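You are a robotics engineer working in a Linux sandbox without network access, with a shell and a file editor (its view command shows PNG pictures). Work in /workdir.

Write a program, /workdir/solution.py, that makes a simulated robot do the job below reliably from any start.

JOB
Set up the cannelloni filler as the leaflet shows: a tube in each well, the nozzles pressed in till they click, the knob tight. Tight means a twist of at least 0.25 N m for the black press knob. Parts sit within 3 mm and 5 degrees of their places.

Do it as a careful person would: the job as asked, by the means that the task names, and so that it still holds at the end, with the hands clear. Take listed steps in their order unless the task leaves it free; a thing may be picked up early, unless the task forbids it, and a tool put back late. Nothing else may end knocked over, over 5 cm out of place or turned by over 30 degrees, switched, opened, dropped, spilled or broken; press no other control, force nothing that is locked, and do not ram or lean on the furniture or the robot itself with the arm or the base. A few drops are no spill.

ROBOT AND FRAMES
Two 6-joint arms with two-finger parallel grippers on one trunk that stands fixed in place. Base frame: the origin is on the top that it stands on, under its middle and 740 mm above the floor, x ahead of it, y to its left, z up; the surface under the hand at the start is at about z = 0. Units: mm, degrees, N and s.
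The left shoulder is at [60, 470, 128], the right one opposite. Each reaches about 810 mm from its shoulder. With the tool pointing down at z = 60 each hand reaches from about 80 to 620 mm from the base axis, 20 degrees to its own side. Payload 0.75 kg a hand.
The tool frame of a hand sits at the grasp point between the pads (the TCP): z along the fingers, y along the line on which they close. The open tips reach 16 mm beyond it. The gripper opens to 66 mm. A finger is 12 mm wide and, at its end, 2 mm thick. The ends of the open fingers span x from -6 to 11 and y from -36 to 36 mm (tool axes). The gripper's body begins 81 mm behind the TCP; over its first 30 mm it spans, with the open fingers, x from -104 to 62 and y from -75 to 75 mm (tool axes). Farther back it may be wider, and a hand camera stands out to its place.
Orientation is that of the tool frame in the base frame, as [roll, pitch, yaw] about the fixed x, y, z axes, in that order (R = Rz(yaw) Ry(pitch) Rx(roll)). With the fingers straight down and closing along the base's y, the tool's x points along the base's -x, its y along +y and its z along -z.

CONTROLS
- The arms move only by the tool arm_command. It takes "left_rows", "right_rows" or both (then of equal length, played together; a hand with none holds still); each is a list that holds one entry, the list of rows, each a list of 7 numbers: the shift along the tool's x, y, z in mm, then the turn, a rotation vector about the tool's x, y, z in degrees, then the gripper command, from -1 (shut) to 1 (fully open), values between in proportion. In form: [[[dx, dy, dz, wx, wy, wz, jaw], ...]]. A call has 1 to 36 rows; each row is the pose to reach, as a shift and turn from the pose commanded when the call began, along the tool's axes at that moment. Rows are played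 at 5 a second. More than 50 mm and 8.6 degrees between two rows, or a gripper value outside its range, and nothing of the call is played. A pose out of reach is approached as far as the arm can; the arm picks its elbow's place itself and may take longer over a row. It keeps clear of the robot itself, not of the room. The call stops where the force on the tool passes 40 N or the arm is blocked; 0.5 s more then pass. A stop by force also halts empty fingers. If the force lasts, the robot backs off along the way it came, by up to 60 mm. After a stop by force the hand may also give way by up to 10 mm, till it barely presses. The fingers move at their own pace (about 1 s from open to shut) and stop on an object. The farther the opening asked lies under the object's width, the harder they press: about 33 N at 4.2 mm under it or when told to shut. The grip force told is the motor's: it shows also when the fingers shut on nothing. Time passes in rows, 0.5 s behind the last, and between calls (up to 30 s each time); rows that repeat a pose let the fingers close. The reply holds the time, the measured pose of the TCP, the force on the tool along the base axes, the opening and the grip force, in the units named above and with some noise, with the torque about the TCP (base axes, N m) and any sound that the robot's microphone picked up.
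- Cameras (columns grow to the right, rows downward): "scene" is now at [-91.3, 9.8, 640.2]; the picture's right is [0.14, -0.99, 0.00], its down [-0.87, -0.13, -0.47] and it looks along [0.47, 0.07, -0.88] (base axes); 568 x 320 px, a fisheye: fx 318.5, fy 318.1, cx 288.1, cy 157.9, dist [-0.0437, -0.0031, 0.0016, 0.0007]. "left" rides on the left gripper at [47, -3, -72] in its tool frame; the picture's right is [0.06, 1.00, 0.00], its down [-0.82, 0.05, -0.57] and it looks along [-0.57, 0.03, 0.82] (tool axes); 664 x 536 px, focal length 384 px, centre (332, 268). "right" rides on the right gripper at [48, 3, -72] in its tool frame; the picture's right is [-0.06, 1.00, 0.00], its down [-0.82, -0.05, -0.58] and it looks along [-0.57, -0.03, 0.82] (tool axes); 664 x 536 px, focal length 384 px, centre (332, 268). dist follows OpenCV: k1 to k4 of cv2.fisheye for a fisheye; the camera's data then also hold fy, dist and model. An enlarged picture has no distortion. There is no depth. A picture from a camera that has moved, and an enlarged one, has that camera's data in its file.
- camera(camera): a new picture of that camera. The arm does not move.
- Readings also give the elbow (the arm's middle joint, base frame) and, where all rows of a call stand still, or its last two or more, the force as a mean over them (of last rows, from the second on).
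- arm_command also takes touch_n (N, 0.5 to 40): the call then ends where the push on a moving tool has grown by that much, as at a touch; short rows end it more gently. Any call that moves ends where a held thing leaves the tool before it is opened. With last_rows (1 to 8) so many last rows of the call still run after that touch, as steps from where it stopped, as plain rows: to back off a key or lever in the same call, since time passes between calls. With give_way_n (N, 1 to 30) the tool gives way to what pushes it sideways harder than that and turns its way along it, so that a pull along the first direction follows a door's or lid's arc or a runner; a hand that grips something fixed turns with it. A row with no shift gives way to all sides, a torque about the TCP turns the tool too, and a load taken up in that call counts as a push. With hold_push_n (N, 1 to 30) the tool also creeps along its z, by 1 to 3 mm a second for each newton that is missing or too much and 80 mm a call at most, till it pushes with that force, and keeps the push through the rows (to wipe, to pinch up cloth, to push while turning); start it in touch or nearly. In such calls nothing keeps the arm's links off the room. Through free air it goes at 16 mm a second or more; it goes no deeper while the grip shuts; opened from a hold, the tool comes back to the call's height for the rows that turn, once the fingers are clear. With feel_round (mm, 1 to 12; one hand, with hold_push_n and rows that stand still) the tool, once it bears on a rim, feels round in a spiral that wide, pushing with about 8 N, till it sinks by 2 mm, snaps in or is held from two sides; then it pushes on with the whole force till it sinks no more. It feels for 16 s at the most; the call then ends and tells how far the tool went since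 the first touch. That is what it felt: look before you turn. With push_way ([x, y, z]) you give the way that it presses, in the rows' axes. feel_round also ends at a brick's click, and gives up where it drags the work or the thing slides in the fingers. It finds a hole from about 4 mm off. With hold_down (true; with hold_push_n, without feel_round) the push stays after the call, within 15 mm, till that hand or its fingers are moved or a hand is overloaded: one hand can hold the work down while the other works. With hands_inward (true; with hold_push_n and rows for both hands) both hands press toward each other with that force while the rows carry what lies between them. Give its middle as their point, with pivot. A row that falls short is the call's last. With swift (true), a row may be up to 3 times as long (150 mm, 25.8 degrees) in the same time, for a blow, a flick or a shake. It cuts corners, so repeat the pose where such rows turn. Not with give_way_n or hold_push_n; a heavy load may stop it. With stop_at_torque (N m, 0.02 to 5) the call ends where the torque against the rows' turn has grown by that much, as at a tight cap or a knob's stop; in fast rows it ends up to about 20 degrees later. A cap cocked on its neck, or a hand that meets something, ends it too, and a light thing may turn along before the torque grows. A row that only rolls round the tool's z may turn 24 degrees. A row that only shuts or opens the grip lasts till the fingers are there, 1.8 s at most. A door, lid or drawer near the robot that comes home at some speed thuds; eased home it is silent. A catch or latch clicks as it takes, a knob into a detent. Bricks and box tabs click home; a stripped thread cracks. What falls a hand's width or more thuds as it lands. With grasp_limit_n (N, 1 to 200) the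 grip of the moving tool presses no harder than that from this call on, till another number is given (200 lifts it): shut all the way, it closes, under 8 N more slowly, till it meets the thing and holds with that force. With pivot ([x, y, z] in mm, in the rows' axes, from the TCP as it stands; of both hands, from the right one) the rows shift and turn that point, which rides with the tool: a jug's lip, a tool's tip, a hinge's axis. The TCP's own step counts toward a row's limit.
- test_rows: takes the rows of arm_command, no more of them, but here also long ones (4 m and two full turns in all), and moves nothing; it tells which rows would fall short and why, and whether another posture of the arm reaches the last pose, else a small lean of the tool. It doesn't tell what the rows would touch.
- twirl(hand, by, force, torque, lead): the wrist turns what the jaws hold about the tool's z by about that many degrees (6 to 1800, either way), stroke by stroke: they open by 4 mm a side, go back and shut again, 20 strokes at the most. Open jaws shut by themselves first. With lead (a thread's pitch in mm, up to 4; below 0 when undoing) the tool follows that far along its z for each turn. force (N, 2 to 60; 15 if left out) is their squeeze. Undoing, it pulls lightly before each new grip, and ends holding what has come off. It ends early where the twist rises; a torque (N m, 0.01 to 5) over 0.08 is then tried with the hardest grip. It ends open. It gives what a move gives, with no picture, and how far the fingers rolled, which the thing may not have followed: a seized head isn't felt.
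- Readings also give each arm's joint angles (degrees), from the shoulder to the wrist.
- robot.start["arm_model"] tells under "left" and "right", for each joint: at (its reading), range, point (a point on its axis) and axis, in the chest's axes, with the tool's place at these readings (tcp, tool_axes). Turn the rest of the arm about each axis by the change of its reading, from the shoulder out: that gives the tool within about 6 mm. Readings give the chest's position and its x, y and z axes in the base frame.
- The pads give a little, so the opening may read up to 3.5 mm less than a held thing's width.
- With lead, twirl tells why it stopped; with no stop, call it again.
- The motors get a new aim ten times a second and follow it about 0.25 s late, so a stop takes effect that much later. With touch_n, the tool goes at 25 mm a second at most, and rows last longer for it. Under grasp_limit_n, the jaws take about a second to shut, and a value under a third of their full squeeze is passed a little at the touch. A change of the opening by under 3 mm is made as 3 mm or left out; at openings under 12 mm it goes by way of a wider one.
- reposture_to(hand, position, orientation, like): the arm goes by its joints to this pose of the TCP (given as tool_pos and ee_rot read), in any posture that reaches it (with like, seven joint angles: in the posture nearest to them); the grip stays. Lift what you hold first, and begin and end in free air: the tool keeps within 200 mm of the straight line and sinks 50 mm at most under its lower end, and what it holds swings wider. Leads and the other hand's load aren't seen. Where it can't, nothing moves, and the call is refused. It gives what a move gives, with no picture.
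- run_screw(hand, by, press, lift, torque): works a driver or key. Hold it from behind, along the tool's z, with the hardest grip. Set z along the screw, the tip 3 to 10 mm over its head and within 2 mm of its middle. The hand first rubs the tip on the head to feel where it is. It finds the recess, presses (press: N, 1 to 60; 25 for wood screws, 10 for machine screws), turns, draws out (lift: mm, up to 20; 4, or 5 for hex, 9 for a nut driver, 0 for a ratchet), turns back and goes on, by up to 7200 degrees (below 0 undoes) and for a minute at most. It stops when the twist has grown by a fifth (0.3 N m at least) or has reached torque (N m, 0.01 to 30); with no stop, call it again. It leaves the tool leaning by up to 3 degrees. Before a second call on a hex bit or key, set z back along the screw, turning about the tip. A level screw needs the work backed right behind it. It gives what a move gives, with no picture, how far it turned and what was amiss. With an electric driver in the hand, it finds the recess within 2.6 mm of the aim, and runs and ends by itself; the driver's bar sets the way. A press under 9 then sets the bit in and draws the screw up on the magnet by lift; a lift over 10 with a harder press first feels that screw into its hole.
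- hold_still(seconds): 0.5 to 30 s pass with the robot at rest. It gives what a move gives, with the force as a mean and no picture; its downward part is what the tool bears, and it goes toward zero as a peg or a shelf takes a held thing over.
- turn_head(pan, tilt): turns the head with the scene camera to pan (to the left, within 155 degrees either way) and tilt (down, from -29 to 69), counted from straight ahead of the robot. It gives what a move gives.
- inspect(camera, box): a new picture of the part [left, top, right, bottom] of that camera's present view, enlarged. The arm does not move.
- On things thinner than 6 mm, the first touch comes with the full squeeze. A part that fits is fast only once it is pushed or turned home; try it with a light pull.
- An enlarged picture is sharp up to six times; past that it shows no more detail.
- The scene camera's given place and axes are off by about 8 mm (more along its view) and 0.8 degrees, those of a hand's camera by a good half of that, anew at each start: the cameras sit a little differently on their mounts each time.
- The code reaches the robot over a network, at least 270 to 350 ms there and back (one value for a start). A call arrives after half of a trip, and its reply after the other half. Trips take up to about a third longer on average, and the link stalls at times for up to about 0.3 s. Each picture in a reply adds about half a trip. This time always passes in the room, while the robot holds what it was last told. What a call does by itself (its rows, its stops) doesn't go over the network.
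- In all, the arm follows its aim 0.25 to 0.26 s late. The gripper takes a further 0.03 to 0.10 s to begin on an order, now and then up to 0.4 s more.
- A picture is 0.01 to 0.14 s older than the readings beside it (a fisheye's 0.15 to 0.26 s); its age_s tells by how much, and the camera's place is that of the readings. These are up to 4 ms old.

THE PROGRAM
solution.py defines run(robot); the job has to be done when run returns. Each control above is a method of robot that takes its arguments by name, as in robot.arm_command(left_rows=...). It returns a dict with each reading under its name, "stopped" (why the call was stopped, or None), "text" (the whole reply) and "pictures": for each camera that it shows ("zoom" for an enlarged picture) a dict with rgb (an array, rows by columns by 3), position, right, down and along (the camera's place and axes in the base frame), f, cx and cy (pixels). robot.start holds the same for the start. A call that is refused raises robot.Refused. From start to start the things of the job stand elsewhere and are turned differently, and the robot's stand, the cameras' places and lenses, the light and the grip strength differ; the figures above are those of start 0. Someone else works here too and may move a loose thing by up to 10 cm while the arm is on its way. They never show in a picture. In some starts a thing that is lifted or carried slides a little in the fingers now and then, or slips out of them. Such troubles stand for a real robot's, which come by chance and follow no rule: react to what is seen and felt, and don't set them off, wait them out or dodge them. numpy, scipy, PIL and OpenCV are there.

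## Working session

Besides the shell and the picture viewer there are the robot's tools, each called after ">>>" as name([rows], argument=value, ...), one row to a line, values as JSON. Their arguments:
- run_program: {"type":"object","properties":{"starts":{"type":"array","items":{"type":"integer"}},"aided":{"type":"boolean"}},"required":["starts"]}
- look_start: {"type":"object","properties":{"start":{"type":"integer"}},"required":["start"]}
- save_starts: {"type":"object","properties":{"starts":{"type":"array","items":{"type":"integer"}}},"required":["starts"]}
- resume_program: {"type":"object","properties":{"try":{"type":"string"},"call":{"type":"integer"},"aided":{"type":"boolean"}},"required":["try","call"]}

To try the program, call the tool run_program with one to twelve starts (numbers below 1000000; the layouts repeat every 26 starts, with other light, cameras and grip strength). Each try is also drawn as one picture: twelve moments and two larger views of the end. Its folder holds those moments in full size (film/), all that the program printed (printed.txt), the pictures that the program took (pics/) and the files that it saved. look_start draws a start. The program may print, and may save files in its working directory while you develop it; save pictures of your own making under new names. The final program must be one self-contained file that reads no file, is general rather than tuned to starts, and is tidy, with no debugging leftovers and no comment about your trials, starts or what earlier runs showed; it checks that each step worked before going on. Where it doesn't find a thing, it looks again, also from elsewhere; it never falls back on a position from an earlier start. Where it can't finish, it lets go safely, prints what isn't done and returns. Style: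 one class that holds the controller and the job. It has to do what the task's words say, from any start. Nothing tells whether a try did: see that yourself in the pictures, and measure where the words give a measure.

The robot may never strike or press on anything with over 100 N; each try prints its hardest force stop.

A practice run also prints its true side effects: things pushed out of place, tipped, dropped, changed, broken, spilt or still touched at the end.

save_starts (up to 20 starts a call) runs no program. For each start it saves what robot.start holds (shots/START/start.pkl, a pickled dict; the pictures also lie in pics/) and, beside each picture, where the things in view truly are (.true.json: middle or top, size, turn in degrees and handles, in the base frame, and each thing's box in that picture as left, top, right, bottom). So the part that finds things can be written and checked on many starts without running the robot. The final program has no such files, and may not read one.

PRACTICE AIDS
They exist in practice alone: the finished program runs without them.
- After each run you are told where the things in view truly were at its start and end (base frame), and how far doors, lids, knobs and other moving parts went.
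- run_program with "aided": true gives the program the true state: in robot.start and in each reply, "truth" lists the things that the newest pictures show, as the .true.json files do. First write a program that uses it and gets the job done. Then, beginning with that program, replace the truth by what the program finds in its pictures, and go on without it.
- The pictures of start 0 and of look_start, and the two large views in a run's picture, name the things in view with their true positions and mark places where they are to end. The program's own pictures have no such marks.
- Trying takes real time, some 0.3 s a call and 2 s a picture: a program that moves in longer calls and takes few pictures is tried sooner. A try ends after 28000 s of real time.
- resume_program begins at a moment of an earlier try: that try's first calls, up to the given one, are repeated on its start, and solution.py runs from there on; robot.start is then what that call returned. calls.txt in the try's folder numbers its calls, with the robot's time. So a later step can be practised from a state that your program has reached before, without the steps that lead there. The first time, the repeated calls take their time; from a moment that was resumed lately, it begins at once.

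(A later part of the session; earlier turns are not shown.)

>>> run_program(starts=[224,225,226,227,228,229,230,231,232,233,234,235])

```text
start 224: the program ran to its end; ended at 1312 s after 543 calls; force stops 0; side effects: none; picture: runs/066_start224/film.png
truly, at the start (base frame, mm): cannelloni tube middle [147.0, 336.0, 45.0], turned -78.0 degrees; cannelloni tube middle [240.0, 145.0, 45.0], turned -54.0 degrees; cannelloni tube middle [488.0, -24.0, 45.0], turned 40.0 degrees; cannelloni tube middle [301.0, 154.0, 45.0], turned -20.0 degrees; cannelloni tube middle [290.0, 215.0, 45.0], turned 176.0 degrees; cannelloni tube middle [338.0, 460.0, 45.0], turned 174.0 degrees; black spacer sleeve middle [369.0, 161.0, 48.0], turned 125.0 degrees; white nozzle disc middle [524.0, 386.0, 15.0], turned 72.0 degrees; clear barrel middle [246.0, -434.0, 28.0], turned 84.0 degrees; blue piston middle [480.0, -375.0, 20.0], turned -177.0 degrees; red nozzle middle [345.0, -191.0, 10.0], turned 174.0 degrees; red nozzle middle [340.0, -123.0, 10.0], turned 57.0 degrees; red nozzle middle [357.0, -313.0, 10.0], turned 4.0 degrees; red nozzle middle [279.0, -300.0, 10.0], turned 11.0 degrees; red nozzle middle [226.0, -287.0, 10.0], turned 108.0 degrees; red nozzle middle [447.0, -197.0, 10.0], turned 178.0 degrees
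truly, at the end (base frame, mm): cannelloni tube middle [280.0, 36.0, 59.0], turned 85.0 degrees; cannelloni tube middle [368.0, -13.0, 59.0], turned 119.0 degrees; cannelloni tube middle [281.0, -15.0, 59.0], turned 35.0 degrees; white nozzle disc middle [325.0, 10.0, 125.0], turned -91.0 degrees; clear barrel middle [324.0, 10.0, 145.0], turned -21.0 degrees; blue piston middle [325.0, 11.0, 160.0], turned 122.0 degrees; red nozzle middle [324.0, -40.0, 111.0], turned -76.0 degrees; red nozzle middle [368.0, 35.0, 111.0], turned 71.0 degrees; red nozzle middle [368.0, -15.0, 111.0], turned -40.0 degrees; red nozzle middle [325.0, 60.0, 111.0], turned 83.0 degrees; red nozzle middle [282.0, 36.0, 111.0], turned -99.0 degrees; red nozzle middle [281.0, -14.0, 111.0], turned -156.0 degrees; black press knob middle [325.0, 10.0, 189.0], turned -151.0 degrees; nozzle block middle [265.0, -190.0, 17.0], turned -90.0 degrees
The filler is set up.

start 225: the program ran to its end; ended at 1262 s after 544 calls; force stops 0; side effects: none; picture: runs/066_start225/film.png
truly, at the start (base frame, mm): cannelloni tube middle [184.0, -17.0, 45.0], turned 165.0 degrees; cannelloni tube middle [87.0, 327.0, 45.0], turned -115.0 degrees; cannelloni tube middle [453.0, 28.0, 45.0], turned -92.0 degrees; cannelloni tube middle [232.0, 371.0, 45.0], turned 175.0 degrees; cannelloni tube middle [262.0, 99.0, 45.0], turned 96.0 degrees; cannelloni tube middle [307.0, 351.0, 45.0], turned 73.0 degrees; black spacer sleeve middle [312.0, 204.0, 48.0], turned 149.0 degrees; white nozzle disc middle [433.0, 191.0, 15.0], turned -93.0 degrees; clear barrel middle [319.0, -448.0, 28.0], turned -90.0 degrees; blue piston middle [395.0, -245.0, 20.0], turned -87.0 degrees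; red nozzle middle [426.0, -412.0, 10.0], turned 91.0 degrees; red nozzle middle [58.0, -259.0, 10.0], turned -130.0 degrees; red nozzle middle [475.0, -31.0, 10.0], turned -117.0 degrees; red nozzle middle [142.0, -185.0, 10.0], turned 107.0 degrees; red nozzle middle [530.0, -286.0, 10.0], turned 36.0 degrees; red nozzle middle [139.0, -267.0, 10.0], turned 24.0 degrees
truly, at the end (base frame, mm): cannelloni tube middle [325.0, -89.0, 59.0], turned 139.0 degrees; cannelloni tube middle [281.0, -66.0, 59.0], turned 122.0 degrees; cannelloni tube middle [368.0, -65.0, 59.0], turned -31.0 degrees; cannelloni tube middle [326.0, 9.0, 59.0], turned -23.0 degrees; cannelloni tube middle [368.0, -16.0, 59.0], turned 138.0 degrees; cannelloni tube middle [282.0, -15.0, 59.0], turned -105.0 degrees; black spacer sleeve middle [325.0, -40.0, 62.0], turned -139.0 degrees; white nozzle disc middle [325.0, -40.0, 125.0], turned -89.0 degrees; clear barrel middle [325.0, -39.0, 145.0], turned 149.0 degrees; blue piston middle [325.0, -40.0, 160.0], turned -113.0 degrees; red nozzle middle [281.0, -16.0, 111.0], turned 171.0 degrees; red nozzle middle [282.0, -66.0, 111.0], turned 169.0 degrees; red nozzle middle [324.0, 10.0, 111.0], turned 79.0 degrees; red nozzle middle [326.0, -90.0, 111.0], turned -94.0 degrees; red nozzle middle [369.0, -65.0, 111.0], turned -41.0 degrees; red nozzle middle [368.0, -15.0, 111.0], turned 34.0 degrees
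The filler is set up.

start 226: the program ran to its end; ended at 1210 s after 522 calls; force stops 0; side effects: none; picture: runs/066_start226/film.png
truly, at the start (base frame, mm): cannelloni tube middle [144.0, 75.0, 45.0], turned 66.0 degrees; cannelloni tube middle [308.0, 171.0, 45.0], turned -110.0 degrees; cannelloni tube middle [204.0, 36.0, 45.0], turned 177.0 degrees; cannelloni tube middle [276.0, 342.0, 45.0], turned -132.0 degrees; cannelloni tube middle [195.0, 331.0, 45.0], turned 106.0 degrees; cannelloni tube middle [334.0, 416.0, 45.0], turned 19.0 degrees; black spacer sleeve middle [498.0, 54.0, 48.0], turned -23.0 degrees; white nozzle disc middle [439.0, 255.0, 15.0], turned -90.0 degrees; clear barrel middle [249.0, -479.0, 28.0], turned 35.0 degrees; blue piston middle [418.0, -220.0, 20.0], turned 180.0 degrees; red nozzle middle [490.0, -108.0, 10.0], turned 27.0 degrees; red nozzle middle [185.0, 173.0, 10.0], turned 135.0 degrees; red nozzle middle [589.0, -331.0, 10.0], turned -48.0 degrees; red nozzle middle [444.0, 126.0, 10.0], turned 88.0 degrees; red nozzle middle [155.0, -229.0, 10.0], turned -92.0 degrees; red nozzle middle [414.0, -365.0, 10.0], turned 13.0 degrees
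truly, at the end (base frame, mm): cannelloni tube middle [369.0, 34.0, 59.0], turned 175.0 degrees; cannelloni tube middle [281.0, -16.0, 59.0], turned 104.0 degrees; cannelloni tube middle [282.0, 35.0, 59.0], turned -98.0 degrees; white nozzle disc middle [325.0, 10.0, 125.0], turned -90.0 degrees; clear barrel middle [325.0, 10.0, 145.0], turned -102.0 degrees; blue piston middle [325.0, 10.0, 160.0], turned -46.0 degrees; red nozzle middle [325.0, -40.0, 111.0], turned -82.0 degrees; red nozzle middle [282.0, -15.0, 111.0], turned -139.0 degrees; red nozzle middle [325.0, 60.0, 111.0], turned 64.0 degrees; red nozzle middle [368.0, -15.0, 111.0], turned -42.0 degrees; black press knob middle [325.0, 10.0, 189.0], turned 173.0 degrees; nozzle block middle [265.0, -190.0, 17.0], turned -90.0 degrees
The filler is set up.

start 227: the program ran to its end; ended at 1256 s after 545 calls; force stops 0; side effects: none; picture: runs/066_start227/film.png
truly, at the start (base frame, mm): cannelloni tube middle [188.0, 163.0, 45.0], turned -85.0 degrees; cannelloni tube middle [244.0, 428.0, 45.0], turned -85.0 degrees; cannelloni tube middle [181.0, -71.0, 45.0], turned -119.0 degrees; cannelloni tube middle [108.0, 290.0, 45.0], turned 138.0 degrees; cannelloni tube middle [359.0, 157.0, 45.0], turned 179.0 degrees; cannelloni tube middle [313.0, 264.0, 45.0], turned -137.0 degrees; black spacer sleeve middle [263.0, 169.0, 48.0], turned -138.0 degrees; white nozzle disc middle [435.0, 401.0, 15.0], turned -20.0 degrees; clear barrel middle [327.0, -449.0, 28.0], turned 178.0 degrees; blue piston middle [427.0, -223.0, 20.0], turned 168.0 degrees; red nozzle middle [98.0, -285.0, 10.0], turned -168.0 degrees; red nozzle middle [81.0, -118.0, 10.0], turned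 10.0 degrees; red nozzle middle [528.0, -370.0, 10.0], turned -25.0 degrees; red nozzle middle [475.0, -35.0, 10.0], turned 154.0 degrees; red nozzle middle [160.0, -206.0, 10.0], turned 117.0 degrees; red nozzle middle [447.0, -373.0, 10.0], turned 162.0 degrees
truly, at the end (base frame, mm): cannelloni tube middle [281.0, 36.0, 59.0], turned 129.0 degrees; cannelloni tube middle [367.0, -15.0, 59.0], turned -156.0 degrees; cannelloni tube middle [282.0, -16.0, 59.0], turned 32.0 degrees; white nozzle disc middle [325.0, 10.0, 125.0], turned 151.0 degrees; clear barrel middle [325.0, 10.0, 145.0], turned 55.0 degrees; blue piston middle [325.0, 11.0, 160.0], turned -63.0 degrees; red nozzle middle [368.0, 36.0, 111.0], turned 77.0 degrees; red nozzle middle [324.0, 60.0, 111.0], turned 46.0 degrees; red nozzle middle [326.0, -40.0, 111.0], turned -67.0 degrees; red nozzle middle [281.0, 35.0, 111.0], turned 134.0 degrees; red nozzle middle [282.0, -15.0, 111.0], turned -144.0 degrees; red nozzle middle [369.0, -14.0, 111.0], turned -46.0 degrees; black press knob middle [325.0, 11.0, 189.0], turned 69.0 degrees; nozzle block middle [265.0, -190.0, 17.0], turned -90.0 degrees
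The filler is set up.

start 228: the program ran to its end; ended at 1337 s after 588 calls; force stops 0; side effects: none; picture: runs/066_start228/film.png
truly, at the start (base frame, mm): cannelloni tube middle [251.0, 250.0, 45.0], turned 14.0 degrees; cannelloni tube middle [73.0, 307.0, 45.0], turned 75.0 degrees; cannelloni tube middle [145.0, 341.0, 45.0], turned -24.0 degrees; cannelloni tube middle [423.0, 88.0, 45.0], turned 27.0 degrees; cannelloni tube middle [322.0, 522.0, 45.0], turned 81.0 degrees; cannelloni tube middle [95.0, 223.0, 45.0], turned 148.0 degrees; black spacer sleeve middle [81.0, -31.0, 48.0], turned -123.0 degrees; white nozzle disc middle [395.0, 295.0, 15.0], turned -90.0 degrees; clear barrel middle [245.0, -369.0, 28.0], turned 62.0 degrees; blue piston middle [392.0, -152.0, 20.0], turned -87.0 degrees; red nozzle middle [421.0, 27.0, 10.0], turned 37.0 degrees; red nozzle middle [73.0, -149.0, 10.0], turned -76.0 degrees; red nozzle middle [289.0, -212.0, 10.0], turned 86.0 degrees; red nozzle middle [58.0, -228.0, 10.0], turned 97.0 degrees; red nozzle middle [78.0, 93.0, 10.0], turned -84.0 degrees; red nozzle middle [148.0, -163.0, 10.0], turned 77.0 degrees
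truly, at the end (base frame, mm): cannelloni tube middle [231.0, 34.0, 59.0], turned 135.0 degrees; cannelloni tube middle [232.0, 86.0, 59.0], turned -58.0 degrees; black spacer sleeve middle [275.0, 61.0, 62.0], turned -169.0 degrees; white nozzle disc middle [275.0, 60.0, 125.0], turned -90.0 degrees; clear barrel middle [276.0, 62.0, 145.0], turned -56.0 degrees; blue piston middle [275.0, 61.0, 160.0], turned 31.0 degrees; red nozzle middle [275.0, 10.0, 111.0], turned -71.0 degrees; red nozzle middle [318.0, 85.0, 111.0], turned 29.0 degrees; red nozzle middle [319.0, 35.0, 111.0], turned -51.0 degrees; red nozzle middle [232.0, 85.0, 111.0], turned 147.0 degrees; red nozzle middle [232.0, 35.0, 111.0], turned -124.0 degrees; black press knob middle [275.0, 60.0, 189.0], turned -16.0 degrees; nozzle block middle [216.0, -140.0, 17.0], turned -90.0 degrees
Setback: the tube is not in its place.
The filler is set up.

start 229: the program ran to its end; ended at 1227 s after 551 calls; force stops 0; side effects: none; picture: runs/066_start229/film.png
truly, at the start (base frame, mm): cannelloni tube middle [330.0, 293.0, 45.0], turned 50.0 degrees; cannelloni tube middle [177.0, 40.0, 45.0], turned 125.0 degrees; cannelloni tube middle [108.0, 75.0, 45.0], turned 131.0 degrees; cannelloni tube middle [208.0, 263.0, 45.0], turned 74.0 degrees; cannelloni tube middle [483.0, 246.0, 45.0], turned -43.0 degrees; cannelloni tube middle [98.0, -87.0, 45.0], turned 107.0 degrees; black spacer sleeve middle [277.0, 81.0, 48.0], turned 17.0 degrees; white nozzle disc middle [433.0, 117.0, 15.0], turned -91.0 degrees; clear barrel middle [254.0, -532.0, 28.0], turned -175.0 degrees; blue piston middle [445.0, -305.0, 20.0], turned -90.0 degrees; red nozzle middle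 [179.0, -37.0, 10.0], turned -63.0 degrees; red nozzle middle [600.0, -519.0, 10.0], turned 42.0 degrees; red nozzle middle [129.0, -173.0, 10.0], turned 141.0 degrees; red nozzle middle [347.0, -319.0, 10.0], turned 33.0 degrees; red nozzle middle [233.0, -420.0, 10.0], turned -1.0 degrees; red nozzle middle [453.0, -150.0, 10.0], turned 159.0 degrees
truly, at the end (base frame, mm): cannelloni tube middle [324.0, -139.0, 59.0], turned 94.0 degrees; cannelloni tube middle [326.0, -40.0, 59.0], turned -167.0 degrees; cannelloni tube middle [281.0, -65.0, 59.0], turned 133.0 degrees; cannelloni tube middle [282.0, -116.0, 59.0], turned -106.0 degrees; cannelloni tube middle [369.0, -115.0, 59.0], turned 91.0 degrees; white nozzle disc middle [325.0, -91.0, 125.0], turned -31.0 degrees; clear barrel middle [324.0, -91.0, 145.0], turned 72.0 degrees; blue piston middle [325.0, -91.0, 160.0], turned -103.0 degrees; red nozzle middle [281.0, -115.0, 111.0], turned -142.0 degrees; red nozzle middle [368.0, -116.0, 111.0], turned -61.0 degrees; red nozzle middle [324.0, -141.0, 111.0], turned -81.0 degrees; red nozzle middle [325.0, -41.0, 111.0], turned 73.0 degrees; red nozzle middle [368.0, -66.0, 111.0], turned 62.0 degrees; red nozzle middle [282.0, -65.0, 111.0], turned 133.0 degrees; black press knob middle [325.0, -90.0, 189.0], turned 50.0 degrees; nozzle block middle [265.0, -290.0, 17.0], turned -90.0 degrees
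Setback: the barrel is not where it was.
The filler is set up.

start 230: the program ran to its end; ended at 1304 s after 568 calls; force stops 0; side effects: none; picture: runs/066_start230/film.png
truly, at the start (base frame, mm): cannelloni tube middle [374.0, 138.0, 45.0], turned -104.0 degrees; cannelloni tube middle [201.0, 160.0, 45.0], turned -102.0 degrees; cannelloni tube middle [110.0, 60.0, 45.0], turned -97.0 degrees; cannelloni tube middle [326.0, 376.0, 45.0], turned 6.0 degrees; cannelloni tube middle [53.0, 200.0, 45.0], turned 155.0 degrees; cannelloni tube middle [143.0, 315.0, 45.0], turned -57.0 degrees; black spacer sleeve middle [195.0, -72.0, 48.0], turned -133.0 degrees; white nozzle disc middle [501.0, 363.0, 15.0], turned -87.0 degrees; clear barrel middle [305.0, -375.0, 28.0], turned -90.0 degrees; blue piston middle [435.0, -196.0, 20.0], turned -92.0 degrees; red nozzle middle [573.0, -263.0, 10.0], turned 144.0 degrees; red nozzle middle [472.0, 8.0, 10.0], turned -179.0 degrees; red nozzle middle [86.0, -293.0, 10.0], turned 112.0 degrees; red nozzle middle [139.0, -41.0, 10.0], turned -102.0 degrees; red nozzle middle [143.0, -293.0, 10.0], turned 98.0 degrees; red nozzle middle [497.0, -77.0, 10.0], turned 19.0 degrees
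truly, at the end (base frame, mm): cannelloni tube middle [280.0, -14.0, 59.0], turned -112.0 degrees; cannelloni tube middle [282.0, 37.0, 59.0], turned 113.0 degrees; black spacer sleeve middle [325.0, 11.0, 62.0], turned -152.0 degrees; white nozzle disc middle [325.0, 11.0, 125.0], turned -91.0 degrees; clear barrel middle [324.0, 10.0, 145.0], turned 156.0 degrees; blue piston middle [324.0, 10.0, 160.0], turned 33.0 degrees; red nozzle middle [282.0, 37.0, 111.0], turned 131.0 degrees; red nozzle middle [281.0, -13.0, 111.0], turned -129.0 degrees; red nozzle middle [367.0, -15.0, 111.0], turned -29.0 degrees; red nozzle middle [326.0, 61.0, 111.0], turned 75.0 degrees; red nozzle middle [368.0, 35.0, 111.0], turned 44.0 degrees; red nozzle middle [324.0, -39.0, 111.0], turned -70.0 degrees; black press knob middle [324.0, 11.0, 189.0], turned 137.0 degrees; nozzle block middle [265.0, -190.0, 17.0], turned -90.0 degrees
The filler is set up.

start 231: the program ran to its end; ended at 1197 s after 515 calls; force stops 0; side effects: none; picture: runs/066_start231/film.png
truly, at the start (base frame, mm): cannelloni tube middle [407.0, 356.0, 45.0], turned -18.0 degrees; cannelloni tube middle [296.0, 405.0, 45.0], turned 123.0 degrees; cannelloni tube middle [155.0, 282.0, 45.0], turned 115.0 degrees; cannelloni tube middle [321.0, 323.0, 45.0], turned 109.0 degrees; cannelloni tube middle [221.0, 355.0, 45.0], turned -58.0 degrees; cannelloni tube middle [76.0, 239.0, 45.0], turned -152.0 degrees; black spacer sleeve middle [236.0, 262.0, 48.0], turned -87.0 degrees; white nozzle disc middle [445.0, 245.0, 15.0], turned -90.0 degrees; clear barrel middle [283.0, -459.0, 28.0], turned 165.0 degrees; blue piston middle [401.0, -187.0, 20.0], turned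 -83.0 degrees; red nozzle middle [199.0, 151.0, 10.0], turned 177.0 degrees; red nozzle middle [508.0, -358.0, 10.0], turned 84.0 degrees; red nozzle middle [316.0, -314.0, 10.0], turned -124.0 degrees; red nozzle middle [184.0, 1.0, 10.0], turned -37.0 degrees; red nozzle middle [453.0, -12.0, 10.0], turned -151.0 degrees; red nozzle middle [213.0, -310.0, 10.0], turned 12.0 degrees
truly, at the end (base frame, mm): cannelloni tube middle [281.0, 36.0, 59.0], turned -95.0 degrees; cannelloni tube middle [282.0, -14.0, 59.0], turned 66.0 degrees; white nozzle disc middle [325.0, 10.0, 125.0], turned -89.0 degrees; clear barrel middle [326.0, 11.0, 145.0], turned 53.0 degrees; blue piston middle [325.0, 10.0, 160.0], turned 42.0 degrees; red nozzle middle [326.0, -40.0, 111.0], turned -69.0 degrees; red nozzle middle [369.0, -14.0, 111.0], turned -55.0 degrees; red nozzle middle [368.0, 36.0, 111.0], turned 46.0 degrees; red nozzle middle [324.0, 60.0, 111.0], turned 51.0 degrees; red nozzle middle [282.0, -15.0, 111.0], turned -157.0 degrees; black press knob middle [325.0, 10.0, 189.0], turned -81.0 degrees; nozzle block middle [265.0, -190.0, 17.0], turned -90.0 degrees
The filler is set up.

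start 232: the program ran to its end; ended at 1189 s after 515 calls; force stops 0; side effects: none; picture: runs/066_start232/film.png
truly, at the start (base frame, mm): cannelloni tube middle [144.0, 198.0, 45.0], turned -72.0 degrees; cannelloni tube middle [247.0, 330.0, 45.0], turned -15.0 degrees; cannelloni tube middle [248.0, 225.0, 45.0], turned -95.0 degrees; cannelloni tube middle [418.0, 178.0, 45.0], turned -152.0 degrees; cannelloni tube middle [268.0, 498.0, 45.0], turned 42.0 degrees; cannelloni tube middle [92.0, 119.0, 45.0], turned 74.0 degrees; black spacer sleeve middle [408.0, 40.0, 48.0], turned -62.0 degrees; white nozzle disc middle [368.0, 304.0, 15.0], turned -84.0 degrees; clear barrel middle [255.0, -325.0, 28.0], turned -90.0 degrees; blue piston middle [374.0, -162.0, 20.0], turned -94.0 degrees; red nozzle middle [100.0, -150.0, 10.0], turned -117.0 degrees; red nozzle middle [13.0, -267.0, 10.0], turned 78.0 degrees; red nozzle middle [28.0, -156.0, 10.0], turned 40.0 degrees; red nozzle middle [65.0, -247.0, 10.0], turned -156.0 degrees; red nozzle middle [369.0, -349.0, 10.0], turned -86.0 degrees; red nozzle middle [120.0, -60.0, 10.0], turned -53.0 degrees
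truly, at the end (base frame, mm): cannelloni tube middle [233.0, 36.0, 59.0], turned 60.0 degrees; cannelloni tube middle [231.0, 85.0, 59.0], turned -109.0 degrees; black spacer sleeve middle [275.0, 60.0, 62.0], turned -83.0 degrees; white nozzle disc middle [275.0, 60.0, 125.0], turned 90.0 degrees; clear barrel middle [276.0, 61.0, 145.0], turned 66.0 degrees; blue piston middle [275.0, 61.0, 160.0], turned -27.0 degrees; red nozzle middle [318.0, 86.0, 111.0], turned 25.0 degrees; red nozzle middle [232.0, 35.0, 111.0], turned -107.0 degrees; red nozzle middle [231.0, 85.0, 111.0], turned 152.0 degrees; red nozzle middle [275.0, 110.0, 111.0], turned 54.0 degrees; red nozzle middle [275.0, 10.0, 111.0], turned -77.0 degrees; red nozzle middle [318.0, 36.0, 111.0], turned -45.0 degrees; black press knob middle [275.0, 60.0, 189.0], turned -76.0 degrees; nozzle block middle [215.0, -140.0, 17.0], turned -90.0 degrees
The filler is set up.

start 233: the program ran to its end; ended at 1248 s after 545 calls; force stops 0; side effects: none; picture: runs/066_start233/film.png
truly, at the start (base frame, mm): cannelloni tube middle [504.0, 399.0, 45.0], turned -22.0 degrees; cannelloni tube middle [397.0, 445.0, 45.0], turned 10.0 degrees; cannelloni tube middle [417.0, 515.0, 45.0], turned -55.0 degrees; cannelloni tube middle [233.0, 286.0, 45.0], turned 29.0 degrees; cannelloni tube middle [156.0, 93.0, 45.0], turned -171.0 degrees; cannelloni tube middle [291.0, 267.0, 45.0], turned 36.0 degrees; black spacer sleeve middle [168.0, 340.0, 48.0], turned -96.0 degrees; white nozzle disc middle [440.0, 264.0, 15.0], turned -94.0 degrees; clear barrel middle [267.0, -462.0, 28.0], turned -75.0 degrees; blue piston middle [409.0, -251.0, 20.0], turned -82.0 degrees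; red nozzle middle [172.0, -5.0, 10.0], turned -163.0 degrees; red nozzle middle [153.0, -66.0, 10.0], turned 154.0 degrees; red nozzle middle [445.0, -449.0, 10.0], turned 41.0 degrees; red nozzle middle [213.0, 208.0, 10.0], turned -94.0 degrees; red nozzle middle [455.0, -124.0, 10.0], turned 17.0 degrees; red nozzle middle [85.0, -299.0, 10.0], turned -50.0 degrees
truly, at the end (base frame, mm): cannelloni tube middle [325.0, -42.0, 59.0], turned -122.0 degrees; cannelloni tube middle [283.0, 35.0, 59.0], turned 149.0 degrees; cannelloni tube middle [280.0, -16.0, 59.0], turned 126.0 degrees; white nozzle disc middle [325.0, 10.0, 125.0], turned -91.0 degrees; clear barrel middle [325.0, 10.0, 145.0], turned -176.0 degrees; blue piston middle [325.0, 10.0, 160.0], turned 66.0 degrees; red nozzle middle [369.0, 34.0, 111.0], turned 30.0 degrees; red nozzle middle [281.0, -15.0, 111.0], turned -158.0 degrees; red nozzle middle [324.0, -40.0, 111.0], turned -66.0 degrees; red nozzle middle [368.0, -16.0, 111.0], turned -64.0 degrees; red nozzle middle [282.0, 35.0, 111.0], turned 150.0 degrees; black press knob middle [325.0, 10.0, 189.0], turned -128.0 degrees; nozzle block middle [265.0, -190.0, 17.0], turned -90.0 degrees
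Setback: the piston is not where it was.
The filler is set up.

start 234: the program ran to its end; ended at 1262 s after 543 calls; force stops 0; side effects: none; picture: runs/066_start234/film.png
truly, at the start (base frame, mm): cannelloni tube middle [188.0, 134.0, 45.0], turned 156.0 degrees; cannelloni tube middle [390.0, 163.0, 45.0], turned -98.0 degrees; cannelloni tube middle [125.0, 296.0, 45.0], turned -52.0 degrees; cannelloni tube middle [294.0, 418.0, 45.0], turned -144.0 degrees; cannelloni tube middle [296.0, 527.0, 45.0], turned 85.0 degrees; cannelloni tube middle [188.0, 242.0, 45.0], turned 108.0 degrees; black spacer sleeve middle [163.0, -34.0, 48.0], turned 61.0 degrees; white nozzle disc middle [412.0, 295.0, 15.0], turned -95.0 degrees; clear barrel middle [286.0, -401.0, 28.0], turned 29.0 degrees; blue piston middle [435.0, -215.0, 20.0], turned -89.0 degrees; red nozzle middle [108.0, -78.0, 10.0], turned 87.0 degrees; red nozzle middle [486.0, -81.0, 10.0], turned -120.0 degrees; red nozzle middle [483.0, -431.0, 10.0], turned 107.0 degrees; red nozzle middle [554.0, -361.0, 10.0], turned -42.0 degrees; red nozzle middle [303.0, -271.0, 10.0], turned -156.0 degrees; red nozzle middle [181.0, -185.0, 10.0], turned -56.0 degrees
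truly, at the end (base frame, mm): cannelloni tube middle [369.0, 36.0, 59.0], turned 161.0 degrees; cannelloni tube middle [281.0, -15.0, 59.0], turned -142.0 degrees; cannelloni tube middle [281.0, 36.0, 59.0], turned 81.0 degrees; cannelloni tube middle [325.0, -41.0, 59.0], turned -19.0 degrees; cannelloni tube middle [368.0, -15.0, 59.0], turned 146.0 degrees; black spacer sleeve middle [325.0, 11.0, 62.0], turned 71.0 degrees; white nozzle disc middle [325.0, 11.0, 125.0], turned 89.0 degrees; clear barrel middle [325.0, 11.0, 145.0], turned -63.0 degrees; blue piston middle [325.0, 11.0, 160.0], turned -19.0 degrees; red nozzle middle [282.0, 37.0, 111.0], turned 157.0 degrees; red nozzle middle [368.0, 36.0, 111.0], turned 85.0 degrees; red nozzle middle [281.0, -13.0, 111.0], turned -153.0 degrees; red nozzle middle [324.0, -39.0, 111.0], turned -65.0 degrees; red nozzle middle [368.0, -14.0, 111.0], turned -50.0 degrees; red nozzle middle [325.0, 61.0, 111.0], turned 72.0 degrees; black press knob middle [325.0, 11.0, 189.0], turned -81.0 degrees
Setback: the disc is not where it was.
The filler is set up.

start 235: the program ran to its end; ended at 2213 s after 1015 calls; force stops 8, the hardest at 45 N; side effects: none; picture: runs/066_start235/film.png
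truly, at the start (base frame, mm): cannelloni tube middle [79.0, -54.0, 45.0], turned 173.0 degrees; cannelloni tube middle [312.0, 338.0, 45.0], turned -42.0 degrees; cannelloni tube middle [156.0, 302.0, 45.0], turned -57.0 degrees; cannelloni tube middle [461.0, 287.0, 45.0], turned -176.0 degrees; cannelloni tube middle [255.0, 75.0, 45.0], turned -121.0 degrees; cannelloni tube middle [283.0, 155.0, 45.0], turned -162.0 degrees; black spacer sleeve middle [467.0, -11.0, 48.0], turned 44.0 degrees; white nozzle disc middle [418.0, 157.0, 15.0], turned -90.0 degrees; clear barrel middle [303.0, -600.0, 28.0], turned 115.0 degrees; blue piston middle [413.0, -285.0, 20.0], turned -157.0 degrees; red nozzle middle [164.0, 10.0, 10.0], turned 86.0 degrees; red nozzle middle [162.0, -381.0, 10.0], turned 85.0 degrees; red nozzle middle [80.0, -199.0, 10.0], turned -80.0 degrees; red nozzle middle [356.0, -413.0, 10.0], turned 116.0 degrees; red nozzle middle [131.0, -136.0, 10.0], turned 156.0 degrees; red nozzle middle [136.0, -203.0, 10.0], turned -64.0 degrees
truly, at the end (base frame, mm): cannelloni tube middle [326.0, -42.0, 59.0], turned -22.0 degrees; cannelloni tube middle [281.0, -66.0, 59.0], turned 72.0 degrees; cannelloni tube middle [281.0, -116.0, 59.0], turned 107.0 degrees; cannelloni tube middle [369.0, -67.0, 59.0], turned -121.0 degrees; white nozzle disc middle [325.0, -91.0, 125.0], turned -149.0 degrees; clear barrel middle [303.0, -600.0, 28.0], turned 115.0 degrees; blue piston middle [413.0, -285.0, 20.0], turned -157.0 degrees; red nozzle middle [282.0, -117.0, 112.0], turned -145.0 degrees; red nozzle middle [369.0, -115.0, 111.0], turned -94.0 degrees; red nozzle middle [204.0, 91.0, 10.0], turned -67.0 degrees; red nozzle middle [326.0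, -141.0, 112.0], turned -68.0 degrees; red nozzle middle [131.0, -136.0, 10.0], turned 156.0 degrees; red nozzle middle [170.0, 187.0, 10.0], turned 109.0 degrees; black press knob middle [542.0, -473.0, 10.0], turned -31.0 degrees; nozzle block middle [265.0, -290.0, 17.0], turned -90.0 degrees; filler foot middle [325.0, -91.0, 99.0], turned -90.0 degrees
Setback: the left arm was stopped: stopped in row 4 (left hand): the force on the tool passed its limit at 40 N (the readings are from after the stop); the commanded pose is now the measured one.
Setback: the left arm was stopped: stopped in row 1 (left hand): the force on the tool passed its limit at 43 N (the readings are from after the stop); the commanded pose is now the measured one.
Setback: the left arm was stopped: stopped in row 1 (left hand): the force on the tool passed its limit at 45 N (the readings are from after the stop); the commanded pose is now the measured one.
Setback: the nozzle does not go in.
Setback: the left arm was stopped: stopped in row 4 (left hand): the force on the tool passed its limit at 41 N (the readings are from after the stop); the commanded pose is now the measured one.
Setback: the left arm was stopped: stopped in row 4 (left hand): the force on the tool passed its limit at 40 N (the readings are from after the stop); the commanded pose is now the measured one.
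Setback: the left arm was stopped: stopped in row 4 (left hand): the force on the tool passed its limit at 40 N (the readings are from after the stop); the commanded pose is now the measured one.
Setback: the nozzle does not go in.
Setback: the nozzle does not go in.
Setback: the nozzle does not go in.
Setback: the left arm was stopped: stopped in row 2 (left hand): the force on the tool passed its limit at 40 N (the readings are from after the stop); the commanded pose is now the measured one.
Setback: the nozzle does not go in.
Setback: the left arm was stopped: stopped in row 3 (left hand): the force on the tool passed its limit at 41 N (the readings are from after the stop); the commanded pose is now the measured one.
Not done: 3 nozzle, 1 barrel, 1 piston, 1 knob, tightening.
```

```bash
cd /workdir; ls; ls dev; ls runs 2>/dev/null | tail -20; cmp solution.py dev/final_v3.py && echo same; wc -l src/*
```

```text
dev
pics
runs
shots
solution.py
src
start0
v
__pycache__
barcases.py
barrels.py
bartest.py
base.pkl
basemargin.py
basemargin2.py
build.sh
calib.py
cases.py
casts.py
drift.py
drift2.py
ed.py
edgeon.py
ev.sh
exp_leaf.py
exp_settle.py
extra_fake.py
extra_pop.py
extra_pry.py
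final_v1.py
final_v2.py
final_v3.py
fing.py
fish.py
fitk.py
geo.py
gripcases.py
heads.py
kin.py
lg.sh
masks.py
off.py
ov.py
prep.py
probe.py
replay.py
rises.py
sheet.py
show.py
skews.py
slides.py
sliptest.py
snap.py
src_v2
stiff.py
stray.py
sv.py
t.py
t2.py
t21.py
t222.py
t24.py
t50.py
t50b.py
t50c.py
t50d.py
t82.py
t83.py
tail.py
tk.py
tr2.py
track.py
util.py
v5.pkl
wall.py
wall2.py
windup.py
yaw.py
063_start223
064_start222
065_start206
065_start217
065_start219
065_start220
065_start222
065_start223
066_start224
066_start225
066_start226
066_start227
066_start228
066_start229
066_start230
066_start231
066_start232
066_start233
066_start234
066_start235
same
   314 src/1_geometry.py
   305 src/2_vision.py
   328 src/3_arm.py
   305 src/4_see.py
   641 src/5_job.py
  1893 total
```

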